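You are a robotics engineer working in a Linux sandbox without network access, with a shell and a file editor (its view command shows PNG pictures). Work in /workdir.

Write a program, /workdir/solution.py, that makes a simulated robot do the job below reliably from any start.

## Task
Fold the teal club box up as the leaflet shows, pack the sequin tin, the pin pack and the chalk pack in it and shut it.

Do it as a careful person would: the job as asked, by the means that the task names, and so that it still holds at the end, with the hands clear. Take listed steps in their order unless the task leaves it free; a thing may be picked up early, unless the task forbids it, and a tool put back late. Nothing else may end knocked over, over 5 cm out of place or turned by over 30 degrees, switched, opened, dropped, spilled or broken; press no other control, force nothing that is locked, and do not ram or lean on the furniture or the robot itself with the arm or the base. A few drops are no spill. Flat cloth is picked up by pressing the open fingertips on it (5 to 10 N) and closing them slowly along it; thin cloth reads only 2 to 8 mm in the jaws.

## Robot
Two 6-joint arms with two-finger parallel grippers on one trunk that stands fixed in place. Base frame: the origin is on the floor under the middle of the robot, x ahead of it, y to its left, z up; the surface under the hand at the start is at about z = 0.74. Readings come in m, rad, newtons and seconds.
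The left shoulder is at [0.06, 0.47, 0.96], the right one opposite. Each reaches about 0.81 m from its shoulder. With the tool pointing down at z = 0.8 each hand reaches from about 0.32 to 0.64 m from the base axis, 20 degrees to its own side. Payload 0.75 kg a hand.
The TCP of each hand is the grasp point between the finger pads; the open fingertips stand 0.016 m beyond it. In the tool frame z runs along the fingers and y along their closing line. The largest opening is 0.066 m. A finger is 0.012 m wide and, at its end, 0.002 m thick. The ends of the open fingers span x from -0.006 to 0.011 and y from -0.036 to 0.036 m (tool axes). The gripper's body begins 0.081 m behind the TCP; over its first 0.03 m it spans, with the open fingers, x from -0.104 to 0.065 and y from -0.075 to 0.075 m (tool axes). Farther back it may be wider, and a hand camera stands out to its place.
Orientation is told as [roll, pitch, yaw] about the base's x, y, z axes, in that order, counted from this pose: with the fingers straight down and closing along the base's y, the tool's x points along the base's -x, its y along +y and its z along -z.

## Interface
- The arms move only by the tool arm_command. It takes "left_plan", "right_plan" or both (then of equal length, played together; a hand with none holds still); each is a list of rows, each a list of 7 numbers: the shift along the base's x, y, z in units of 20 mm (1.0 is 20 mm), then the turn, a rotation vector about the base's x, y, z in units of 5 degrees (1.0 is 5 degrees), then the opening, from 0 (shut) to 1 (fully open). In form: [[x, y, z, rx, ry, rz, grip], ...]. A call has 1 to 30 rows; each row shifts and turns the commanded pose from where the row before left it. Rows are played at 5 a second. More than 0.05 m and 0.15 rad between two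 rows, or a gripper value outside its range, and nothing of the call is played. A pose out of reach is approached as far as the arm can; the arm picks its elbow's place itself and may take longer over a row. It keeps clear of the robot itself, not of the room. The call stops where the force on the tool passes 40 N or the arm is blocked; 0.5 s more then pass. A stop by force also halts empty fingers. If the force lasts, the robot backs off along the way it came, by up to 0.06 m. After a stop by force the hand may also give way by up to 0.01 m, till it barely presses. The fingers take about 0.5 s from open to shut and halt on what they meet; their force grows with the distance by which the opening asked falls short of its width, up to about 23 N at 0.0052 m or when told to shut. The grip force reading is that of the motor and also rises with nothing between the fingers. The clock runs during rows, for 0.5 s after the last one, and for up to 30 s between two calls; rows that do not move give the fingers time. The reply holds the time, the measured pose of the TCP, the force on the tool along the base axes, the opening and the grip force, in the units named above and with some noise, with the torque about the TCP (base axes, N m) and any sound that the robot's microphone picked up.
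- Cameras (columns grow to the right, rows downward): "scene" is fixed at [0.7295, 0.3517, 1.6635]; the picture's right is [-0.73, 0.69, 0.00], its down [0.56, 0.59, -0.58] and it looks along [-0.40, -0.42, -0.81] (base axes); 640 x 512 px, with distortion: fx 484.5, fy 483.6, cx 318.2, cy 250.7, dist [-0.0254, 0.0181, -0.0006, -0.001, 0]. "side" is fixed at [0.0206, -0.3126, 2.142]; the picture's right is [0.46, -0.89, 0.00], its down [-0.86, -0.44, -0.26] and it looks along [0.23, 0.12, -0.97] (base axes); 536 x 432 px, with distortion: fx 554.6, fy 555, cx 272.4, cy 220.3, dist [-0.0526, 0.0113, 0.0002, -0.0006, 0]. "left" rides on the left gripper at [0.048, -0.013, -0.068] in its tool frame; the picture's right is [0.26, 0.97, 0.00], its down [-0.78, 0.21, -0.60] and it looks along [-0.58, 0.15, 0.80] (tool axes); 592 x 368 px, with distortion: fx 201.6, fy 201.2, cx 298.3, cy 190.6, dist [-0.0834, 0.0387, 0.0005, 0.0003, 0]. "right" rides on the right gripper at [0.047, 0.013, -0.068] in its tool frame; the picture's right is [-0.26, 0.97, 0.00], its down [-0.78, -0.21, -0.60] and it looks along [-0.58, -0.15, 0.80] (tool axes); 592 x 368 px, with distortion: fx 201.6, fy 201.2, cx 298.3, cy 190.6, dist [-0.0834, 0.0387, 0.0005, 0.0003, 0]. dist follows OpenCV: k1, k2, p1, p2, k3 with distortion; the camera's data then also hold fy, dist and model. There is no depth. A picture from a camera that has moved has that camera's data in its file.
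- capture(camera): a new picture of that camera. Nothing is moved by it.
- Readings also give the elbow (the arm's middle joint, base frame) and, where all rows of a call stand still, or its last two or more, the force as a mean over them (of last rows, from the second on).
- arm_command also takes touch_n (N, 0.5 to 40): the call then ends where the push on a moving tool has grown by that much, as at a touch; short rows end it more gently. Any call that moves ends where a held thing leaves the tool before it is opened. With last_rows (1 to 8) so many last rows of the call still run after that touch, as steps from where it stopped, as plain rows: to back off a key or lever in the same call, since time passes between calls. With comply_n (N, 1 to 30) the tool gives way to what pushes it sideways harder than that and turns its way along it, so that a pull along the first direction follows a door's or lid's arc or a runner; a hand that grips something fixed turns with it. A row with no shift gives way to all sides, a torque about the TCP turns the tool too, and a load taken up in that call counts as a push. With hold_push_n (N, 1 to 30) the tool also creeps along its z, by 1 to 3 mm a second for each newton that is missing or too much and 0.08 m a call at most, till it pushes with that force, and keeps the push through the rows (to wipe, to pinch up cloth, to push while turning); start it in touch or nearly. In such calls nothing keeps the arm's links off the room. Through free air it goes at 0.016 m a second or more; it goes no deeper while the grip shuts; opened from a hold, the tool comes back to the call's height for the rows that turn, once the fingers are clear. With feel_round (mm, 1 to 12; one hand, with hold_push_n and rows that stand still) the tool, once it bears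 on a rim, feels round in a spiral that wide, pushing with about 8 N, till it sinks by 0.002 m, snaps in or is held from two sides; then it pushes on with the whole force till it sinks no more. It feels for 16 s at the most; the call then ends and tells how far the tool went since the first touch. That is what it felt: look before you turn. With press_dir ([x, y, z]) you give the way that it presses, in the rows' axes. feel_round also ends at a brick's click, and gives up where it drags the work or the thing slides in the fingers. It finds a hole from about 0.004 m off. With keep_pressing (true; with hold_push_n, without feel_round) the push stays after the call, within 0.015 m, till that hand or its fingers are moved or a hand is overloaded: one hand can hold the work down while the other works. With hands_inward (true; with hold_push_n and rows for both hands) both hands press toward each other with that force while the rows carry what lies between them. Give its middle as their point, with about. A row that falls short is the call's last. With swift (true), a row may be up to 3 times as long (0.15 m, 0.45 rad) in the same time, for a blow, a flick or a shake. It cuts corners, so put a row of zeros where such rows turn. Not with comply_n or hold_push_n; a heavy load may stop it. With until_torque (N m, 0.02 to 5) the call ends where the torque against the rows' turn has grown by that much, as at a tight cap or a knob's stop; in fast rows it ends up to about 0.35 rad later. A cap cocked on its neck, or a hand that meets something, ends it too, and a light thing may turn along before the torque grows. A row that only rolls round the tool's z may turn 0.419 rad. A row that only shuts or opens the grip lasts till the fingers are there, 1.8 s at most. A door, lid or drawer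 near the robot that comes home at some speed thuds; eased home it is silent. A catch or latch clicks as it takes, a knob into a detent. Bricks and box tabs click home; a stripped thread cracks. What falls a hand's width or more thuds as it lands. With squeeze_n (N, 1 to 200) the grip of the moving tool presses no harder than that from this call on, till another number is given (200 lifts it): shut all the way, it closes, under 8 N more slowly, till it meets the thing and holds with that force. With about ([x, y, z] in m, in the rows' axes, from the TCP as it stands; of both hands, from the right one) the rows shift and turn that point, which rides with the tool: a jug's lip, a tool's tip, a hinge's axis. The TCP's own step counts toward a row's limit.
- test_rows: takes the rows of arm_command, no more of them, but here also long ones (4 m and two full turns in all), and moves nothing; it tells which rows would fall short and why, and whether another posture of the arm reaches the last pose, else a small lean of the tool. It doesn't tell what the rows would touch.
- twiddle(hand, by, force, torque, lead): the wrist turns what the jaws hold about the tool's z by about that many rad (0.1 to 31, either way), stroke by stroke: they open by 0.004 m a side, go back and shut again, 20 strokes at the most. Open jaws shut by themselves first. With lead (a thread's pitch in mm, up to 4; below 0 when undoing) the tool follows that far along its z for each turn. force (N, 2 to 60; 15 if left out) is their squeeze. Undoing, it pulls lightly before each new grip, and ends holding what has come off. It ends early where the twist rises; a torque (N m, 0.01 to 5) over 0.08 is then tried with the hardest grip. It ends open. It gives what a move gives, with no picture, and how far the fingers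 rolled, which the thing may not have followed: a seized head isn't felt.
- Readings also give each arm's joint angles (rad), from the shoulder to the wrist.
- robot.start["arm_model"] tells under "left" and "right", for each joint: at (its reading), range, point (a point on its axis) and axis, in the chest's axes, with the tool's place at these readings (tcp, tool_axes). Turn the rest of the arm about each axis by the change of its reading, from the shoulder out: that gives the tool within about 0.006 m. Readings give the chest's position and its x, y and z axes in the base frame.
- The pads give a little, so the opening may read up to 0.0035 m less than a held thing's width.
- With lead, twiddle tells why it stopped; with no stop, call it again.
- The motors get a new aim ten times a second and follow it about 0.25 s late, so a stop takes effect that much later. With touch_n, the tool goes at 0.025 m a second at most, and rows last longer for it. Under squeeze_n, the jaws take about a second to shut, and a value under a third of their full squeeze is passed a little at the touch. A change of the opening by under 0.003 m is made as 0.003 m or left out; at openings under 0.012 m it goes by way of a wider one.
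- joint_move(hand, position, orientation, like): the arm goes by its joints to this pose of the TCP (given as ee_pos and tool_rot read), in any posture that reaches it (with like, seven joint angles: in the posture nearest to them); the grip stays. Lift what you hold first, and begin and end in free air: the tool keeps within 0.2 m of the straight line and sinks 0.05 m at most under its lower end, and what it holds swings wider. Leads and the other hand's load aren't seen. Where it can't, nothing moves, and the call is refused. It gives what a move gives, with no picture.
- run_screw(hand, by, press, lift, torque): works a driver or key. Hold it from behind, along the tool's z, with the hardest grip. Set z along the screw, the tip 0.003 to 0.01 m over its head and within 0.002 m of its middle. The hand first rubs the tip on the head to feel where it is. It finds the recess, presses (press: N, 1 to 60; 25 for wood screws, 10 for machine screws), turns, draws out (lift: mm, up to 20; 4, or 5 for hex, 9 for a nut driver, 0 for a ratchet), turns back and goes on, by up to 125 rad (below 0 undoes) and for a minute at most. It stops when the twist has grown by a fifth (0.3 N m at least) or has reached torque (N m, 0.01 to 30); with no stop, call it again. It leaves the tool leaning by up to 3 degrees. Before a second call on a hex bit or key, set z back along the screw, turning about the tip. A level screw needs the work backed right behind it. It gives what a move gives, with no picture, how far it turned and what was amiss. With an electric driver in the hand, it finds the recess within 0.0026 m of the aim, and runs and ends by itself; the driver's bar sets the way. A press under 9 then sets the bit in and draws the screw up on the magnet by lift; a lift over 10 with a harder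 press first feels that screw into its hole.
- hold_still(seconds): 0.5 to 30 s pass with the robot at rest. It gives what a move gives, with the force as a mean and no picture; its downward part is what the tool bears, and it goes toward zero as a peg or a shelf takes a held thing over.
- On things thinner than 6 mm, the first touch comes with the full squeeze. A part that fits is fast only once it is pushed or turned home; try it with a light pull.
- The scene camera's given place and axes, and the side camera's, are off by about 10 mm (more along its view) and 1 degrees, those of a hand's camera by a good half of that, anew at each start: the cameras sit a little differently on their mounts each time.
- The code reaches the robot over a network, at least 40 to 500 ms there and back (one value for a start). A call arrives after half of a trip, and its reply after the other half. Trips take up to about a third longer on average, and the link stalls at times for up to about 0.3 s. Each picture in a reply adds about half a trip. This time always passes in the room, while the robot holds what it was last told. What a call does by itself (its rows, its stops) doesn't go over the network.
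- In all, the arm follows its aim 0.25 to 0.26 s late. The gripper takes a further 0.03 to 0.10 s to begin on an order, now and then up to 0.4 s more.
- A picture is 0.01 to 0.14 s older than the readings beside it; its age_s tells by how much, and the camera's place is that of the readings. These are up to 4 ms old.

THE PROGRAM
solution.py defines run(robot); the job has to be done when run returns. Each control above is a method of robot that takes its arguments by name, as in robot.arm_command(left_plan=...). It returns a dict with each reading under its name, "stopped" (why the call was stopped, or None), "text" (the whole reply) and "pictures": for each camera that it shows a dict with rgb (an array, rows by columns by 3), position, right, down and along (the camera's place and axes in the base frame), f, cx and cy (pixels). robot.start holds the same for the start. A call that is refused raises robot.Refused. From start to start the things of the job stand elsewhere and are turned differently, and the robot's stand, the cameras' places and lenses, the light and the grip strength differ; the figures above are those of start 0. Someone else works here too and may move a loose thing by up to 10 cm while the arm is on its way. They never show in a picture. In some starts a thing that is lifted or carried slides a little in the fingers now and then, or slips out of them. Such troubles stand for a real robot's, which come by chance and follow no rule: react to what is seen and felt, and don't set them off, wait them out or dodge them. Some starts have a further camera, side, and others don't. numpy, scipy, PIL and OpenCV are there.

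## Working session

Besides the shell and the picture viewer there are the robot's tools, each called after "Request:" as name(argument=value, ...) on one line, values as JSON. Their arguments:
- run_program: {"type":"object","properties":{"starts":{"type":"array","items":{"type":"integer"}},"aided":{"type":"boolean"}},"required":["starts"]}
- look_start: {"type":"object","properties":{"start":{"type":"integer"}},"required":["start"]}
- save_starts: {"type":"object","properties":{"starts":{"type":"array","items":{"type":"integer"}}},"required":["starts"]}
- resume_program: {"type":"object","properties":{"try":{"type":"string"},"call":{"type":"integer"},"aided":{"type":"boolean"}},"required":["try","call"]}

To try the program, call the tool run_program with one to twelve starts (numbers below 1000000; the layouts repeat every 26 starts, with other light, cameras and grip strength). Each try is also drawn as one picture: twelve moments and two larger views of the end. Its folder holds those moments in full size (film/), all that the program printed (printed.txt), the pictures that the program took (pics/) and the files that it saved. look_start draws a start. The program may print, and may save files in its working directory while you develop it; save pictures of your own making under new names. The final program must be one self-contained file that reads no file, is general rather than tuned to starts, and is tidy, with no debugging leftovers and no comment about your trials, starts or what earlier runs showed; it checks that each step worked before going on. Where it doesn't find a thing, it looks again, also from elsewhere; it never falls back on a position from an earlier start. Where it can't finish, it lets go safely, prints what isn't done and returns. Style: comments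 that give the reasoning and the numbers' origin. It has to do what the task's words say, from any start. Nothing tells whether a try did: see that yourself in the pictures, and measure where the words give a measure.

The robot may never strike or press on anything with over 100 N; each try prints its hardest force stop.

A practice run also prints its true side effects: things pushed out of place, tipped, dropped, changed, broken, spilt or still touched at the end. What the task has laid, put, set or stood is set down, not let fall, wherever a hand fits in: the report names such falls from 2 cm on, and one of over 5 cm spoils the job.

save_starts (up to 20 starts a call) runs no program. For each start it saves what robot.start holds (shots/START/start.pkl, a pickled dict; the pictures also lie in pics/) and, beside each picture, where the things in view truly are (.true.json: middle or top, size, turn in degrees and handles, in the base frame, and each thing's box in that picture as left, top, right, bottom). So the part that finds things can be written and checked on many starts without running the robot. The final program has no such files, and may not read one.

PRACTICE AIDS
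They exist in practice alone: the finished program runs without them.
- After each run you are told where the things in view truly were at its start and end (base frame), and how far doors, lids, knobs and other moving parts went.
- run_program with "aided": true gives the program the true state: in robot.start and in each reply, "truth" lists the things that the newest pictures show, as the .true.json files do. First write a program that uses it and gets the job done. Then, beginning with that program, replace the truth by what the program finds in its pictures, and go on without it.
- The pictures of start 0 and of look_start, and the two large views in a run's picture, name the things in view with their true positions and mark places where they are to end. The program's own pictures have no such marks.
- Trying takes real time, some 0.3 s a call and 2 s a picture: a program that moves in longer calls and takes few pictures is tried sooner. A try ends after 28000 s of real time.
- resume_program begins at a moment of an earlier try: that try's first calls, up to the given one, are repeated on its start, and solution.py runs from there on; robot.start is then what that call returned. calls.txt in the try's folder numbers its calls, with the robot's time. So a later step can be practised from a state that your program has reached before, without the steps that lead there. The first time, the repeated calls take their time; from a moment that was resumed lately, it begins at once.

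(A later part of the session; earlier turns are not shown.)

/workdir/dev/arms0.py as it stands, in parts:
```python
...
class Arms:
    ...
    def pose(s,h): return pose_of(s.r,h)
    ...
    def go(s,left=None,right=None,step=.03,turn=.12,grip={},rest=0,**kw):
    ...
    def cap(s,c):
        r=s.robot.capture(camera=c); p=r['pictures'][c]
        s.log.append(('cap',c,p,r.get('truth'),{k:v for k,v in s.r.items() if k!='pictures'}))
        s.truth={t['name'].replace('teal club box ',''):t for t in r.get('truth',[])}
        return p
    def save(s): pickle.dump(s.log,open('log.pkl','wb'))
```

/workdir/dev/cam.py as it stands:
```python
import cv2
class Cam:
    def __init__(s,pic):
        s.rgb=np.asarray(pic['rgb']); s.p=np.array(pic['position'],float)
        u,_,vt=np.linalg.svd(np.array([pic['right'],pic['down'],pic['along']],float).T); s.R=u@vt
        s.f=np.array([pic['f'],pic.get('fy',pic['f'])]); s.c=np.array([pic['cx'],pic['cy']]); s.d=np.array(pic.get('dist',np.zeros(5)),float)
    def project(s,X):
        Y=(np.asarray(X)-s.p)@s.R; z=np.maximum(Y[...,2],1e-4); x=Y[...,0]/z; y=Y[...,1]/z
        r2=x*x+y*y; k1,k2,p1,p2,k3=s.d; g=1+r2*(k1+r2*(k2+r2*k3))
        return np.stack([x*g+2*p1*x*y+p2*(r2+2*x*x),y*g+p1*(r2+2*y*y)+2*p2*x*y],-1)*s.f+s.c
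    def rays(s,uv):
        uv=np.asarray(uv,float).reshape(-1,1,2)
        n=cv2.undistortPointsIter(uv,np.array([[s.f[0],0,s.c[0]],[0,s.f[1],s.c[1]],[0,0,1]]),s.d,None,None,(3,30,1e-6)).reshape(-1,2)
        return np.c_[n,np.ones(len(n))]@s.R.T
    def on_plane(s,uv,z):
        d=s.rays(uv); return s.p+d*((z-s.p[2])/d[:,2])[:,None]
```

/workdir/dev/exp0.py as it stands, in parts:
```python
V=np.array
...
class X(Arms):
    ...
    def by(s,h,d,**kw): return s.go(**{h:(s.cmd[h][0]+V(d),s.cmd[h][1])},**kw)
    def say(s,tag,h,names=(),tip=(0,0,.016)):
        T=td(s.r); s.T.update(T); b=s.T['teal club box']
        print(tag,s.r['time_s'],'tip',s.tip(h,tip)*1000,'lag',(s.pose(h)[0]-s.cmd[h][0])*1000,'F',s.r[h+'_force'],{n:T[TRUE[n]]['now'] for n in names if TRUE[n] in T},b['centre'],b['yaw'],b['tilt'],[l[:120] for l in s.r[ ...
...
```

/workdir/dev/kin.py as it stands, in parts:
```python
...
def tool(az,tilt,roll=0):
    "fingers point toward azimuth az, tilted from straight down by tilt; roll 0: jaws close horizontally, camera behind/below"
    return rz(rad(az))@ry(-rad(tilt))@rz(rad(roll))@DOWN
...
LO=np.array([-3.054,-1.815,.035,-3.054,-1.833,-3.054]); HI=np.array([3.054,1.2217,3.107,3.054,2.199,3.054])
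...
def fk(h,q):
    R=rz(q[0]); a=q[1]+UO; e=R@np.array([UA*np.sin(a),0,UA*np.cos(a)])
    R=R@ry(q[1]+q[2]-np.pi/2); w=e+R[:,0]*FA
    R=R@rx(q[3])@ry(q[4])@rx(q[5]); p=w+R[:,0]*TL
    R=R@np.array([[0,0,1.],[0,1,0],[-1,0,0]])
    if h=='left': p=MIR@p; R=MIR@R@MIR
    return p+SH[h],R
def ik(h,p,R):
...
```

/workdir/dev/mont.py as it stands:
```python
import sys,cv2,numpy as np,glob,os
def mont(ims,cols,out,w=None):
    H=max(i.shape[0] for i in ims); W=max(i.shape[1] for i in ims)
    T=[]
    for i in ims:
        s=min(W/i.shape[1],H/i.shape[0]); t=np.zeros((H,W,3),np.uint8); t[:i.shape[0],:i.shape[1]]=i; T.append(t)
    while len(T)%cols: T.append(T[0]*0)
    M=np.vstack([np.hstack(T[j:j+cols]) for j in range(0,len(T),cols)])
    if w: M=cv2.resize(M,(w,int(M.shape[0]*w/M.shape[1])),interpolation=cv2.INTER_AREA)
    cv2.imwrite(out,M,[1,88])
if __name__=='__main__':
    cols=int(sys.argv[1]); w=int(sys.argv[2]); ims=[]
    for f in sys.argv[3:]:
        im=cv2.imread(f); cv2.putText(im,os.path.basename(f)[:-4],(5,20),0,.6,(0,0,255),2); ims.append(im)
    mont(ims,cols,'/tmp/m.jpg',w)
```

```bash
cd /workdir; R=$(ls -d runs/* | tail -1); cut -c1-170 $R/out.txt | sed "s/'//g" | grep -v STOP; python3 dev/mont.py 2 1200 $(ls $R/pics/*.png | tail -4)
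```

```text
calib right 194 0.16 [ 7.7 -6.7  3.6] [ 1.4  1.3 -1.6]
calib left 256 0.14 [11.7 -5.  -8.8] [ 2.  -1.1 -4.7]
hold 13.0 tip [389.8 -50.2 751.2] lag [ 5.1  7.1 17.7] F [-4.5, -3.5, 17.1] {} [0.401, 0.004, 0.741] 179.0 0 
in 14.7 tip [407.7 189.5 736. ] lag [ 6.6 14.8 -0.8] F [-1.2, 8.1, 2.0] {front: -0.0, top: 0.0, inner: 0.0} [0.401, 0.004, 0.741] 179.0 0 
up 16.6 tip [397.5 173.1 766.8] lag [-2.5  4.1 -9.6] F [-0.3, 1.0, -0.7] {front: 0.8, top: 1.2, inner: 0.9} [0.401, 0.004, 0.741] 179.0 0 
off 18.4 tip [401.2 208.3 739.9] lag [ 1.1 -1.3  3.8] F [-0.1, -0.1, 1.4] {front: 0.8, top: 1.2, inner: 0.9} [0.401, 0.004, 0.741] 179.0 0 
in 20.3 tip [401.5 182.4 735.8] lag [ 0.8  7.3 -0.6] F [-2.0, 4.2, 2.4] {front: 4.1, top: 1.9, inner: 1.5} [0.401, 0.004, 0.741] 179.0 0 
up 22.2 tip [397.4 175.1 765.3] lag [ -2.6   5.9 -11.2] F [-0.8, 1.2, -2.2] {front: 14.0, top: 7.1, inner: 6.0} [0.401, 0.004, 0.742] 179.0 1 
fold 23.5 tip [397.3 163.  783.6] lag [ -2.8   6.7 -13. ] F [-0.8, 1.8, -2.4] {front: 24.2, top: 8.7, inner: 7.5} [0.401, 0.005, 0.743] 179.0 1 
fold 24.8 tip [397.6 148.3 797.8] lag [ -2.5   6.9 -13.9] F [-2.1, 1.9, -3.1] {front: 37.4, top: 8.6, inner: 7.4} [0.401, 0.005, 0.743] 179.0 1 
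off 26.1 tip [400.1 208.5 781.7] lag [ 0.4 -1.8 -4.4] F [2.0, -0.1, -0.6] {front: 13.4, top: 0.5, inner: 0.7} [0.401, 0.005, 0.741] 179.0 0 
off 27.5 tip [402.3 207.1 745.5] lag [ 2.5 -2.6  4.4] F [0.7, 0.9, 1.3] {front: 13.4, top: 0.5, inner: 0.7} [0.401, 0.005, 0.741] 179.0 0 
in 29.0 tip [403.3 184.1 739.8] lag [ 1.9 14.1 -1.7] F [-4.4, 10.4, 3.4] {front: 12.6, top: -0.1, inner: -0.2} [0.403, 0.003, 0.741] 178.0 0 
fold 30.5 tip [409.5 174.9 755.7] lag [  7.   24.9 -11.1] F [-3.2, 15.9, 3.6] {front: 19.7, top: 2.0, inner: 1.5} [0.407, -0.002, 0.741] 177.0 0 
off 31.8 tip [401.3 186.8 754.5] lag [ 1.6 -3.   3.4] F [0.4, -0.4, 1.3] {front: 15.0, top: 1.3, inner: 1.4} [0.407, -0.002, 0.741] 177.0 0 
fold 34.0 tip [413.4 149.8 770.2] lag [11.2 20.4 -6.7] F [0.8, 5.4, -0.4] {front: 20.4, top: 13.7, inner: 13.5} [0.415, -0.016, 0.741] 173.0 0 
off 35.5 tip [401.9 186.6 755.3] lag [ 2.2 -3.1  4.2] F [0.5, 0.1, 0.8] {front: 14.9, top: 4.1, inner: 4.5} [0.415, -0.015, 0.741] 173.0 0 
fold 38.0 tip [400.1 117.2 772.9] lag [-0.6  6.7 -8.3] F [-1.8, 2.4, 0.6] {front: 43.7, top: 11.9, inner: 11.1} [0.418, -0.018, 0.741] 171.0 0 
off 39.7 tip [403.  186.7 755.1] lag [ 3.3 -2.9  4. ] F [0.6, -0.8, 0.6] {front: 18.2, top: 4.2, inner: 4.6} [0.418, -0.018, 0.741] 171.0 0 
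fold 42.6 tip [402.9  98.1 776.2] lag [ 2.1  8.  -5.1] F [-1.9, 4.4, -0.4] {front: 61.3, top: 4.8, inner: 4.7} [0.418, -0.018, 0.741] 171.0 0 
off 44.6 tip [402.4 187.  752.3] lag [ 2.6 -2.8  1.2] F [-0.1, -0.5, 0.5] {front: 27.5, top: 4.3, inner: 4.6} [0.418, -0.017, 0.741] 171.0 0 
fold 47.9 tip [402.8  78.2 770.8] lag [ 2.   8.1 -5.5] F [-3.1, 3.8, 0.7] {front: 85.0, top: 4.1, inner: 4.6} [0.418, -0.017, 0.741] 171.0 0 
off 50.3 tip [399.1 187.6 745.6] lag [-0.7 -2.7 -5.4] F [1.4, -0.9, -1.8] {front: 40.8, top: 4.1, inner: 4.6} [0.418, -0.017, 0.741] 171.0 0 
fold 53.9 tip [406.8  63.4 769.5] lag [ 5.9  8.8 -1.9] F [-0.9, 4.6, 1.4] {front: 106.4, top: 4.3, inner: 4.6} [0.418, -0.017, 0.741] 171.0 0 
off 56.0 tip [399.6 188.2 746.3] lag [-0.3 -2.1 -4.7] F [0.6, -0.7, -0.6] {front: 51.6, top: 4.2, inner: 4.6} [0.418, -0.017, 0.741] 171.0 0 
fold 59.9 tip [406.5  48.9 763.7] lag [ 5.5  9.2 -2.7] F [-1.6, 4.3, 1.6] {front: 129.6, top: 4.2, inner: 4.6} [0.418, -0.016, 0.741] 171.0 0 
off 62.2 tip [399.3 187.6 747.6] lag [-0.5 -2.6 -3.4] F [1.8, -0.6, -1.2] {front: 64.4, top: 4.1, inner: 4.5} [0.418, -0.016, 0.741] 171.0 0 
wait 65.9 tip [398.6 187.9 748.1] lag [-1.2 -2.4 -2.9] F [1.1, -1.3, -1.7] {front: 64.4, top: 4.1, inner: 4.5} [0.418, -0.016, 0.741] 171.0 0 
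wait 69.7 tip [398.4 188.1 748.3] lag [-1.4 -2.2 -2.7] F [0.4, 0.4, -1.3] {front: 64.4, top: 4.1, inner: 4.5} [0.418, -0.016, 0.741] 171.0 0 
wait 73.4 tip [398.3 188.2 748.6] lag [-1.5 -2.1 -2.4] F [0.3, -1.2, -0.9] {front: 64.4, top: 4.1, inner: 4.5} [0.418, -0.016, 0.741] 171.0 0 
```

```bash
cd /workdir/dev; cat > e3.py <<'E'
def run(robot):
    A=X(robot); names=('front','top','inner'); A.cap('scene')
    A.by('right',[0,0,.035]); A.by('right',[0,-.04,0]); A.by('right',[0,0,-.05],touch_n=2,step=.004); A.by('right',[-.003,-.005,-.012])
    p0,R=A.pose('left'); P=lambda y,z:(p0+[.01,y-.188,z-.0125],R)
    for y,z,w in[(.04,.03,10),(.035,.02,0),(.03,.01,0),(.03,.002,0),(.03,-.006,0),(.03,-.006,10),(.03,-.014,0)]:
        A.go(left=[P(.09,.04),P(.055,.04),P(y,z)],step=.01); A.say('fold','left',names)
        if w: A.r=robot.hold_still(seconds=w); A.say('held','left',names)
        A.go(left=[P(.055,.04),P(.13,.04)],step=.01); A.say('off','left',names)
    A.cap('scene'); A.cap('left'); A.cap('right')
E
cat kin.py cam.py box0.py outl_lib.py arms0.py exp0.py e3.py > ../solution.py
```

```text
(no output)
```

Request:
resume_program(try="009_start24", call=35, aided=true)

```text
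start 24: the program ran to its end; ended at 142 s after 24 calls; force stops 1, the hardest at 41 N; side effects: club box is still touched; picture: runs/010_start24/film.png
truly, at the start (base frame, m): teal club box middle [0.4, 0.003, 0.741], turned 179.0 degrees; sequin tin middle [0.29, -0.387, 0.75], turned 41.0 degrees; teal club box inside top [0.4, 0.001, 0.743], turned 179.0 degrees; pin pack middle [0.387, -0.433, 0.75], turned 92.0 degrees; chalk pack middle [0.501, 0.252, 0.749], turned 50.0 degrees; teal club box front wall middle [0.403, 0.109, 0.741], turned to -0.0 degrees (shut 90.0, open 0.0); teal club box right side middle [0.289, 0.005, 0.741], turned to 0.0 degrees (shut 90.0, open 0.0); teal club box right front ear middle [0.292, 0.113, 0.741], turned to -0.0 degrees (shut 90.0, open 0.0); teal club box lid flap middle [0.393, -0.299, 0.741], turned to 0.0 degrees (shut 90.0, open 0.0); teal club box wall top middle [0.403, 0.136, 0.741], turned to -0.0 degrees (shut 90.0, open 0.0); teal club box left lid wing middle [0.495, -0.209, 0.741], turned to 0.0 degrees (shut 90.0, open 0.0); teal club box inner wall middle [0.404, 0.163, 0.741], turned to 0.0 degrees (shut 90.0, open 0.0); teal club box lid middle [0.395, -0.203, 0.741], turned to 0.0 degrees (shut 90.0, open 0.0); teal club box back wall middle [0.398, -0.103, 0.741], turned to -0.0 degrees (shut 90.0, open 0.0); teal club box right back ear middle [0.287, -0.1, 0.741], turned to 0.0 degrees (shut 90.0, open 0.0); teal club box left side middle [0.511, 0.0, 0.741], turned to 0.0 degrees (shut 90.0, open 0.0)
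truly, at the end (base frame, m): teal club box middle [0.444, -0.074, 0.742], turned 159.0 degrees; sequin tin middle [0.29, -0.387, 0.75], turned 41.0 degrees; teal club box inside top [0.444, -0.075, 0.743], turned 159.0 degrees; pin pack middle [0.387, -0.433, 0.75], turned 92.0 degrees; chalk pack middle [0.501, 0.252, 0.749], turned 50.0 degrees; teal club box back wall middle [0.406, -0.172, 0.741], turned to -0.0 degrees (shut 90.0, open 0.0); teal club box right front ear middle [0.38, 0.067, 0.742], turned to 0.1 degrees (shut 90.0, open 0.0); teal club box right back ear middle [0.303, -0.131, 0.742], turned to 0.9 degrees (shut 90.0, open 0.0); teal club box right side middle [0.341, -0.033, 0.741], turned to -0.0 degrees (shut 90.0, open 0.0); teal club box front wall middle [0.475, 0.005, 0.766], turned to 83.8 degrees (shut 90.0, open 0.0); teal club box wall top middle [0.476, 0.007, 0.793], turned to 4.1 degrees (shut 90.0, open 0.0); teal club box lid middle [0.369, -0.266, 0.741], turned to 0.0 degrees (shut 90.0, open 0.0); teal club box inner wall middle [0.475, 0.007, 0.82], turned to 4.5 degrees (shut 90.0, open 0.0); teal club box left back ear middle [0.509, -0.212, 0.742], turned to 0.8 degrees (shut 90.0, open 0.0); teal club box left side middle [0.547, -0.114, 0.742], turned to 0.0 degrees (shut 90.0, open 0.0); teal club box right lid wing middle [0.275, -0.232, 0.742], turned to 0.0 degrees (shut 90.0, open 0.0)
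truly, parts that move: teal club box front wall turns from 90 (shut) to 0 (open) degrees: -0 at the start, -0 to 142 on the way, 83.8 at the end; teal club box right side turns from 90 (shut) to 0 (open) degrees: 0 at the start, 0 to 0 on the way, -0 at the end; teal club box right front ear turns from 90 (shut) to 0 (open) degrees: -0 at the start, -0 to 0.1 on the way, 0.1 at the end; teal club box lid flap turns from 90 (shut) to 0 (open) degrees: 0 at the start, 0 to 0 on the way, 0 at the end; teal club box wall top turns from 90 (shut) to 0 (open) degrees: -0 at the start, -0.1 to 13.7 on the way, 4.1 at the end; teal club box left lid wing turns from 90 (shut) to 0 (open) degrees: 0 at the start, 0 to 0 on the way, 0 at the end; teal club box inner wall turns from 90 (shut) to 0 (open) degrees: 0 at the start, -0.2 to 13.5 on the way, 4.5 at the end; teal club box lid turns from 90 (shut) to 0 (open) degrees: 0 at the start, 0 to 0 on the way, 0 at the end
```

```bash
cd /workdir; R=$(ls -d runs/* | tail -1); cut -c1-170 $R/out.txt | sed "s/'//g" | grep -v STOP; python3 dev/mont.py 2 1200 $(ls $R/pics/*.png | tail -4)
```

```text
fold 76.0 tip [393.3  50.5 770.4] lag [ 2.2  8.2 -2.7] F [-3.2, 5.8, 2.9] {front: 138.2, top: 4.1, inner: 4.5} [0.415, -0.016, 0.741] 171.0 0 
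held 86.7 tip [394.1  49.5 770.1] lag [ 2.9  7.2 -3. ] F [-1.9, 6.1, 1.7] {front: 139.0, top: 4.1, inner: 4.5} [0.416, -0.016, 0.741] 171.0 0 
off 89.4 tip [389.8 130.9 775.8] lag [-1.2 -1.4 -7.3] F [1.5, -1.2, -1.1] {front: 82.2, top: 4.1, inner: 4.5} [0.416, -0.016, 0.741] 171.0 0 
fold 92.5 tip [398.7  45.5 768.7] lag [7.4 8.4 5.4] F [-6.8, 13.2, 14.1] {front: 141.5, top: 4.1, inner: 4.5} [0.421, -0.021, 0.741] 169.0 0 
off 95.4 tip [390.4 131.7 776.8] lag [-0.6 -0.5 -6.4] F [1.5, -1.3, -1.4] {front: 82.9, top: 4.1, inner: 4.5} [0.421, -0.021, 0.741] 169.0 0 
fold 98.7 tip [405.5  41.7 767.4] lag [14.   9.7 13.9] F [-7.4, 15.9, 21.6] {front: 141.9, top: 4.1, inner: 4.5} [0.43, -0.031, 0.741] 165.0 0 
off 101.9 tip [390.4 132.  776.6] lag [-0.6 -0.2 -6.6] F [1.5, -0.2, -1.6] {front: 83.4, top: 4.1, inner: 4.5} [0.429, -0.03, 0.741] 166.0 0 
fold 105.4 tip [406.8  41.2 764.1] lag [15.3  9.3 18.6] F [-11.1, 21.9, 26.9] {front: 142.0, top: 4.1, inner: 4.5} [0.436, -0.041, 0.741] 162.0 0 
off 108.7 tip [390.4 131.6 776.2] lag [-0.6 -0.6 -7. ] F [2.3, -1.3, -2.2] {front: 83.8, top: 4.1, inner: 4.5} [0.434, -0.039, 0.741] 163.0 0 
fold 113.0 tip [408.5  38.7 763.4] lag [0. 0. 0.] F [-1.2, 2.3, 4.5] {front: 139.3, top: 4.1, inner: 4.5} [0.442, -0.054, 0.741] 159.0 0 [stops so far: 1, the hard
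off 116.1 tip [387.9 131.5 781.9] lag [-3.1 -0.7 -1.3] F [1.5, -1.2, -1.3] {front: 83.9, top: 4.1, inner: 4.5} [0.438, -0.056, 0.741] 161.0 0 [stops so far: 1, the
fold 119.8 tip [392.9  35.2 746.7] lag [1.7 3.1 9.4] F [-3.2, 5.1, 7.0] {front: 88.0, top: 4.1, inner: 4.5} [0.443, -0.07, 0.742] 159.0 0 [stops so far: 1, the har
held 130.6 tip [393.1  34.3 746.6] lag [1.9 2.2 9.3] F [-1.3, 3.6, 6.8] {front: 88.1, top: 4.1, inner: 4.5} [0.444, -0.071, 0.742] 159.0 0 [stops so far: 1, the ha
off 134.1 tip [388.8 130.6 782.2] lag [-2.2 -1.6 -1. ] F [1.8, -0.6, -1.6] {front: 83.9, top: 4.1, inner: 4.5} [0.444, -0.071, 0.741] 159.0 0 [stops so far: 1, the
fold 137.8 tip [395.6  32.2 746.5] lag [ 4.3  0.3 17. ] F [-4.4, 6.1, 14.7] {front: 84.5, top: 4.1, inner: 4.5} [0.445, -0.075, 0.742] 159.0 0 [stops so far: 1, th
off 141.3 tip [388.1 130.8 781.8] lag [-2.9 -1.4 -1.4] F [2.0, -1.1, -2.1] {front: 83.8, top: 4.1, inner: 4.5} [0.444, -0.074, 0.741] 159.0 0 [stops so far: 1, the
```

```bash
cd /workdir
cd dev; cat > e4.py <<'E'
def run(robot):
    A=X(robot); A.cap('scene'); b=A.truth['teal club box']; rng=np.random.default_rng(int(b['centre'][0]*1000))
    def goj(h,p,R):
        q0=ik(h,*A.cmd[h]); q1=ik(h,p,R)
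        A.go(**{h:[fk(h,q0+(q1-q0)*t) for t in np.linspace(0,1,max(2,int(np.abs(q1-q0).max()/.1)+2))[1:]]},rest=2,step=.045,turn=.14)
    goj('left',V([.33,.3,1.0]),tool(-20,0)); goj('right',V([.33,-.33,1.0]),tool(20,0)); A.cap('scene'); A.cap('side'); A.cap('left'); A.cap('right')
    for h,sg in(('right',-1),('left',1)):
        n=0
        while n<14:
            p=V([rng.uniform(.32,.52),rng.uniform(-.25,.12),rng.uniform(.81,.92)]); R=tool(-sg*rng.uniform(0,120),rng.uniform(0,35),rng.uniform(-120,120))
            q=ik(h,p,R)
            if q is None or (q<LO+.15).any() or (q>HI-.1).any() or q[4]<.3 or abs(q[3])>1.4: continue
            goj(h,p,R); A.cap(h); n+=1
        goj(h,V([.33,.33*sg,1.0]),tool(-20*sg,0))
    A.save()
E
cat kin.py cam.py box0.py outl_lib.py arms0.py exp0.py e4.py > ../solution.py
```

```text
(no output)
```

Request:
run_program(starts=[11,23,12], aided=true)

```text
start 11: the program ran to its end; ended at 167 s after 73 calls; force stops 0; side effects: none; picture: runs/011_start11/film.png
truly, at the start (base frame, m): teal club box middle [0.353, -0.105, 0.741], turned -17.0 degrees; sequin tin middle [0.466, -0.497, 0.75], turned 90.0 degrees; teal club box inside top [0.354, -0.103, 0.743], turned -17.0 degrees; pin pack middle [0.321, -0.419, 0.75], turned 35.0 degrees; chalk pack middle [0.334, 0.286, 0.749], turned 1.0 degrees; teal club box left back ear middle [0.278, 0.028, 0.741], turned to 0.0 degrees (shut 90.0, open 0.0); teal club box left side middle [0.247, -0.073, 0.741], turned to 0.0 degrees (shut 90.0, open 0.0); teal club box right front ear middle [0.428, -0.24, 0.741], turned to -0.0 degrees (shut 90.0, open 0.0); teal club box back wall middle [0.384, -0.003, 0.741], turned to -0.0 degrees (shut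 90.0, open 0.0); teal club box left lid wing middle [0.318, 0.125, 0.741], turned to 0.0 degrees (shut 90.0, open 0.0); teal club box inner wall middle [0.307, -0.258, 0.741], turned to 0.0 degrees (shut 90.0, open 0.0); teal club box wall top middle [0.315, -0.232, 0.741], turned to -0.0 degrees (shut 90.0, open 0.0); teal club box lid middle [0.413, 0.093, 0.741], turned to 0.0 degrees (shut 90.0, open 0.0); teal club box front wall middle [0.323, -0.206, 0.741], turned to -0.0 degrees (shut 90.0, open 0.0); teal club box left front ear middle [0.216, -0.176, 0.741], turned to -0.0 degrees (shut 90.0, open 0.0); teal club box right back ear middle [0.489, -0.036, 0.741], turned to 0.0 degrees (shut 90.0, open 0.0)
truly, at the end (base frame, m): teal club box middle [0.353, -0.105, 0.741], turned -17.0 degrees; sequin tin middle [0.466, -0.497, 0.75], turned 90.0 degrees; teal club box inside top [0.354, -0.103, 0.743], turned -17.0 degrees; pin pack middle [0.321, -0.419, 0.75], turned 35.0 degrees; chalk pack middle [0.334, 0.286, 0.749], turned 1.0 degrees; teal club box inner wall middle [0.307, -0.258, 0.741], turned to 0.0 degrees (shut 90.0, open 0.0); teal club box wall top middle [0.315, -0.232, 0.741], turned to -0.0 degrees (shut 90.0, open 0.0); teal club box front wall middle [0.323, -0.206, 0.741], turned to -0.0 degrees (shut 90.0, open 0.0); teal club box right front ear middle [0.428, -0.24, 0.741], turned to -0.0 degrees (shut 90.0, open 0.0); teal club box left front ear middle [0.216, -0.176, 0.741], turned to -0.0 degrees (shut 90.0, open 0.0); teal club box lid flap middle [0.441, 0.185, 0.741], turned to 0.0 degrees (shut 90.0, open 0.0); white lead middle [0.38, 0.503, 0.743]; teal club box left lid wing middle [0.318, 0.125, 0.741], turned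 to 0.0 degrees (shut 90.0, open 0.0); teal club box right side middle [0.459, -0.137, 0.741], turned to 0.0 degrees (shut 90.0, open 0.0); teal club box lid middle [0.413, 0.093, 0.741], turned to 0.0 degrees (shut 90.0, open 0.0); teal club box left side middle [0.247, -0.073, 0.741], turned to 0.0 degrees (shut 90.0, open 0.0)
truly, parts that move: teal club box left back ear turns from 90 (shut) to 0 (open) degrees: 0 at the start, 0 to 0 on the way, 0 at the end; teal club box left side turns from 90 (shut) to 0 (open) degrees: 0 at the start, 0 to 0 on the way, 0 at the end; teal club box right front ear turns from 90 (shut) to 0 (open) degrees: -0 at the start, -0 to -0 on the way, -0 at the end; teal club box back wall turns from 90 (shut) to 0 (open) degrees: -0 at the start, -0 to -0 on the way, -0 at the end; teal club box left lid wing turns from 90 (shut) to 0 (open) degrees: 0 at the start, 0 to 0 on the way, 0 at the end; teal club box inner wall turns from 90 (shut) to 0 (open) degrees: 0 at the start, 0 to 0 on the way, 0 at the end; teal club box wall top turns from 90 (shut) to 0 (open) degrees: -0 at the start, -0 to -0 on the way, -0 at the end; teal club box lid turns from 90 (shut) to 0 (open) degrees: 0 at the start, 0 to 0 on the way, 0 at the end

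start 23: the program ran to its end; ended at 162 s after 70 calls; force stops 0; side effects: none; picture: runs/011_start23/film.png
truly, at the start (base frame, m): teal club box middle [0.392, -0.147, 0.741], turned -6.0 degrees; sequin tin middle [0.557, -0.383, 0.75], turned -59.0 degrees; teal club box inside top [0.392, -0.145, 0.743], turned -6.0 degrees; pin pack middle [0.311, -0.419, 0.75], turned -86.0 degrees; chalk pack middle [0.303, 0.243, 0.749], turned -34.0 degrees; teal club box left lid wing middle [0.313, 0.071, 0.741], turned to 0.0 degrees (shut 90.0, open 0.0); teal club box left back ear middle [0.293, -0.031, 0.741], turned to 0.0 degrees (shut 90.0, open 0.0); teal club box lid middle [0.413, 0.058, 0.741], turned to 0.0 degrees (shut 90.0, open 0.0); teal club box back wall middle [0.403, -0.042, 0.741], turned to -0.0 degrees (shut 90.0, open 0.0); teal club box inner wall middle [0.376, -0.306, 0.741], turned to 0.0 degrees (shut 90.0, open 0.0); teal club box left side middle [0.282, -0.136, 0.741], turned to 0.0 degrees (shut 90.0, open 0.0); teal club box lid flap middle [0.423, 0.154, 0.741], turned to 0.0 degrees (shut 90.0, open 0.0); teal club box wall top middle [0.378, -0.28, 0.741], turned to -0.0 degrees (shut 90.0, open 0.0); teal club box front wall middle [0.381, -0.252, 0.741], turned to -0.0 degrees (shut 90.0, open 0.0); teal club box right front ear middle [0.491, -0.265, 0.741], turned to -0.0 degrees (shut 90.0, open 0.0); teal club box right lid wing middle [0.513, 0.051, 0.741], turned to 0.0 degrees (shut 90.0, open 0.0)
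truly, at the end (base frame, m): teal club box middle [0.392, -0.147, 0.741], turned -6.0 degrees; sequin tin middle [0.557, -0.383, 0.75], turned -59.0 degrees; teal club box inside top [0.392, -0.145, 0.743], turned -6.0 degrees; pin pack middle [0.311, -0.419, 0.75], turned -86.0 degrees; chalk pack middle [0.303, 0.243, 0.749], turned -34.0 degrees; teal club box inner wall middle [0.376, -0.306, 0.741], turned to 0.0 degrees (shut 90.0, open 0.0); teal club box wall top middle [0.378, -0.28, 0.741], turned to -0.0 degrees (shut 90.0, open 0.0); teal club box front wall middle [0.381, -0.252, 0.741], turned to -0.0 degrees (shut 90.0, open 0.0); teal club box left front ear middle [0.271, -0.243, 0.741], turned to -0.0 degrees (shut 90.0, open 0.0); teal club box right front ear middle [0.491, -0.265, 0.741], turned to -0.0 degrees (shut 90.0, open 0.0); white lead middle [0.38, 0.503, 0.743]; teal club box left side middle [0.282, -0.136, 0.741], turned to 0.0 degrees (shut 90.0, open 0.0); teal club box lid flap middle [0.423, 0.154, 0.741], turned to 0.0 degrees (shut 90.0, open 0.0); teal club box right side middle [0.502, -0.158, 0.741], turned to 0.0 degrees (shut 90.0, open 0.0); teal club box left lid wing middle [0.313, 0.071, 0.741], turned to 0.0 degrees (shut 90.0, open 0.0); white plug middle [0.359, 0.599, 0.746], turned 0.0 degrees
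truly, parts that move: teal club box left lid wing turns from 90 (shut) to 0 (open) degrees: 0 at the start, 0 to 0 on the way, 0 at the end; teal club box left back ear turns from 90 (shut) to 0 (open) degrees: 0 at the start, 0 to 0 on the way, 0 at the end; teal club box lid turns from 90 (shut) to 0 (open) degrees: 0 at the start, 0 to 0 on the way, 0 at the end; teal club box back wall turns from 90 (shut) to 0 (open) degrees: -0 at the start, -0 to -0 on the way, -0 at the end; teal club box inner wall turns from 90 (shut) to 0 (open) degrees: 0 at the start, 0 to 0 on the way, 0 at the end; teal club box left side turns from 90 (shut) to 0 (open) degrees: 0 at the start, 0 to 0 on the way, 0 at the end; teal club box lid flap turns from 90 (shut) to 0 (open) degrees: 0 at the start, 0 to 0 on the way, 0 at the end; teal club box wall top turns from 90 (shut) to 0 (open) degrees: -0 at the start, -0 to -0 on the way, -0 at the end

start 12: the program ran to its end; ended at 131 s after 67 calls; force stops 0; side effects: none; picture: runs/011_start12/film.png
truly, at the start (base frame, m): teal club box middle [0.361, -0.132, 0.741], turned 23.0 degrees; sequin tin middle [0.287, -0.431, 0.75], turned 0.0 degrees; teal club box inside top [0.36, -0.131, 0.743], turned 23.0 degrees; pin pack middle [0.585, -0.394, 0.75], turned 94.0 degrees; chalk pack middle [0.422, 0.32, 0.749], turned -76.0 degrees; teal club box right back ear middle [0.422, 0.008, 0.741], turned to 0.0 degrees (shut 90.0, open 0.0); teal club box back wall middle [0.32, -0.035, 0.741], turned to -0.0 degrees (shut 90.0, open 0.0); teal club box right lid wing middle [0.372, 0.1, 0.741], turned to 0.0 degrees (shut 90.0, open 0.0); teal club box lid middle [0.281, 0.058, 0.741],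 turned to -0.0 degrees (shut 90.0, open 0.0); teal club box inner wall middle [0.423, -0.28, 0.741], turned to -0.0 degrees (shut 90.0, open 0.0); teal club box wall top middle [0.413, -0.255, 0.741], turned to -0.0 degrees (shut 90.0, open 0.0); teal club box left front ear middle [0.301, -0.274, 0.741], turned to -0.0 degrees (shut 90.0, open 0.0); teal club box right side middle [0.463, -0.089, 0.741], turned to 0.0 degrees (shut 90.0, open 0.0); teal club box lid flap middle [0.243, 0.146, 0.741], turned to 0.0 degrees (shut 90.0, open 0.0); teal club box left lid wing middle [0.187, 0.021, 0.741], turned to 0.0 degrees (shut 90.0, open 0.0); teal club box left back ear middle [0.218, -0.078, 0.741], turned to 0.0 degrees (shut 90.0, open 0.0)
truly, at the end (base frame, m): teal club box middle [0.361, -0.132, 0.741], turned 23.0 degrees; sequin tin middle [0.287, -0.431, 0.75], turned 0.0 degrees; teal club box inside top [0.36, -0.131, 0.743], turned 23.0 degrees; pin pack middle [0.585, -0.394, 0.75], turned 94.0 degrees; chalk pack middle [0.422, 0.32, 0.749], turned -76.0 degrees; teal club box left front ear middle [0.301, -0.274, 0.741], turned to -0.0 degrees (shut 90.0, open 0.0); teal club box inner wall middle [0.423, -0.28, 0.741], turned to -0.0 degrees (shut 90.0, open 0.0); teal club box wall top middle [0.413, -0.255, 0.741], turned to -0.0 degrees (shut 90.0, open 0.0); teal club box front wall middle [0.402, -0.23, 0.741], turned to -0.0 degrees (shut 90.0, open 0.0); teal club box left side middle [0.259, -0.175, 0.741], turned to 0.0 degrees (shut 90.0, open 0.0); white lead middle [0.38, 0.503, 0.743]; teal club box lid flap middle [0.243, 0.146, 0.741], turned to 0.0 degrees (shut 90.0, open 0.0); teal club box right front ear middle [0.505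, -0.188, 0.741], turned to -0.0 degrees (shut 90.0, open 0.0); teal club box right lid wing middle [0.372, 0.1, 0.741], turned to 0.0 degrees (shut 90.0, open 0.0); white plug middle [0.359, 0.599, 0.746], turned 0.0 degrees; teal club box right side middle [0.463, -0.089, 0.741], turned to 0.0 degrees (shut 90.0, open 0.0)
truly, parts that move: teal club box right back ear turns from 90 (shut) to 0 (open) degrees: 0 at the start, 0 to 0 on the way, 0 at the end; teal club box back wall turns from 90 (shut) to 0 (open) degrees: -0 at the start, -0 to -0 on the way, -0 at the end; teal club box right lid wing turns from 90 (shut) to 0 (open) degrees: 0 at the start, 0 to 0 on the way, 0 at the end; teal club box lid turns from 90 (shut) to 0 (open) degrees: -0 at the start, -0 to -0 on the way, -0 at the end; teal club box inner wall turns from 90 (shut) to 0 (open) degrees: -0 at the start, -0 to -0 on the way, -0 at the end; teal club box wall top turns from 90 (shut) to 0 (open) degrees: -0 at the start, -0 to -0 on the way, -0 at the end; teal club box left front ear turns from 90 (shut) to 0 (open) degrees: -0 at the start, -0 to -0 on the way, -0 at the end; teal club box right side turns from 90 (shut) to 0 (open) degrees: 0 at the start, 0 to 0 on the way, 0 at the end
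```

```bash
ls /workdir/runs
```

```text
003_start3
004_start24
005_start24
006_start24
007_start24
008_start24
009_start24
010_start24
011_start11
011_start12
011_start23
```

```bash
cd /workdir; ls -la . dev runs; wc -l dev/*.py
```

```text
.:
total 44
drwxr-xr-x  7 agent agent  4096 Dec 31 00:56 .
drwxr-xr-x 22 root  root   4096 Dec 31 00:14 ..
drwxr-xr-x  2 agent agent  4096 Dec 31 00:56 dev
drwxr-xr-x  2 agent agent  4096 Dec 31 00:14 pics
drwxr-xr-x 13 agent agent  4096 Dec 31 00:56 runs
drwxr-xr-x 28 agent agent  4096 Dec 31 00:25 shots
-rw-r--r--  1 agent agent 11117 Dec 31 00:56 solution.py
drwxr-xr-x  3 agent agent  4096 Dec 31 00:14 start0

dev:
total 60
drwxr-xr-x 2 agent agent 4096 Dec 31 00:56 .
drwxr-xr-x 7 agent agent 4096 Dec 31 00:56 ..
-rw-r--r-- 1 agent agent 1893 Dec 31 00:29 arms0.py
-rw-r--r-- 1 agent agent 1541 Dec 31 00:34 box0.py
-rw-r--r-- 1 agent agent  969 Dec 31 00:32 cam.py
-rw-r--r-- 1 agent agent 1125 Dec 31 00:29 e1.py
-rw-r--r-- 1 agent agent 1700 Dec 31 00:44 e2.py
-rw-r--r-- 1 agent agent  685 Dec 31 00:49 e3.py
-rw-r--r-- 1 agent agent  929 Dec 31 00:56 e4.py
-rw-r--r-- 1 agent agent 1443 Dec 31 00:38 exp0.py
-rw-r--r-- 1 agent agent 1941 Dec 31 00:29 kin.py
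-rw-r--r-- 1 agent agent  751 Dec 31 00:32 mont.py
-rw-r--r-- 1 agent agent 3171 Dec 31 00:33 outl.py
-rw-r--r-- 1 agent agent 2401 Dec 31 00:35 outl_lib.py
-rw-r--r-- 1 agent agent  532 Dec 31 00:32 util.py

runs:
total 52
drwxr-xr-x 13 agent agent 4096 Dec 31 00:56 .
drwxr-xr-x  7 agent agent 4096 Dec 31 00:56 ..
drwxr-xr-x  4 agent agent 4096 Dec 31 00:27 003_start3
drwxr-xr-x  4 agent agent 4096 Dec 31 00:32 004_start24
drwxr-xr-x  4 agent agent 4096 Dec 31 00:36 005_start24
drwxr-xr-x  4 agent agent 4096 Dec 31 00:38 006_start24
drwxr-xr-x  4 agent agent 4096 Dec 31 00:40 007_start24
drwxr-xr-x  4 agent agent 4096 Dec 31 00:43 008_start24
drwxr-xr-x  4 agent agent 4096 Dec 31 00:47 009_start24
drwxr-xr-x  4 agent agent 4096 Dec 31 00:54 010_start24
drwxr-xr-x  4 agent agent 4096 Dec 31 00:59 011_start11
drwxr-xr-x  4 agent agent 4096 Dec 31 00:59 011_start12
drwxr-xr-x  4 agent agent 4096 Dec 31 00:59 011_start23
   35 dev/arms0.py
   19 dev/box0.py
   16 dev/cam.py
   13 dev/e1.py
   27 dev/e2.py
    9 dev/e3.py
   15 dev/e4.py
   23 dev/exp0.py
   36 dev/kin.py
   15 dev/mont.py
   55 dev/outl.py
   39 dev/outl_lib.py
   11 dev/util.py
  313 total
```

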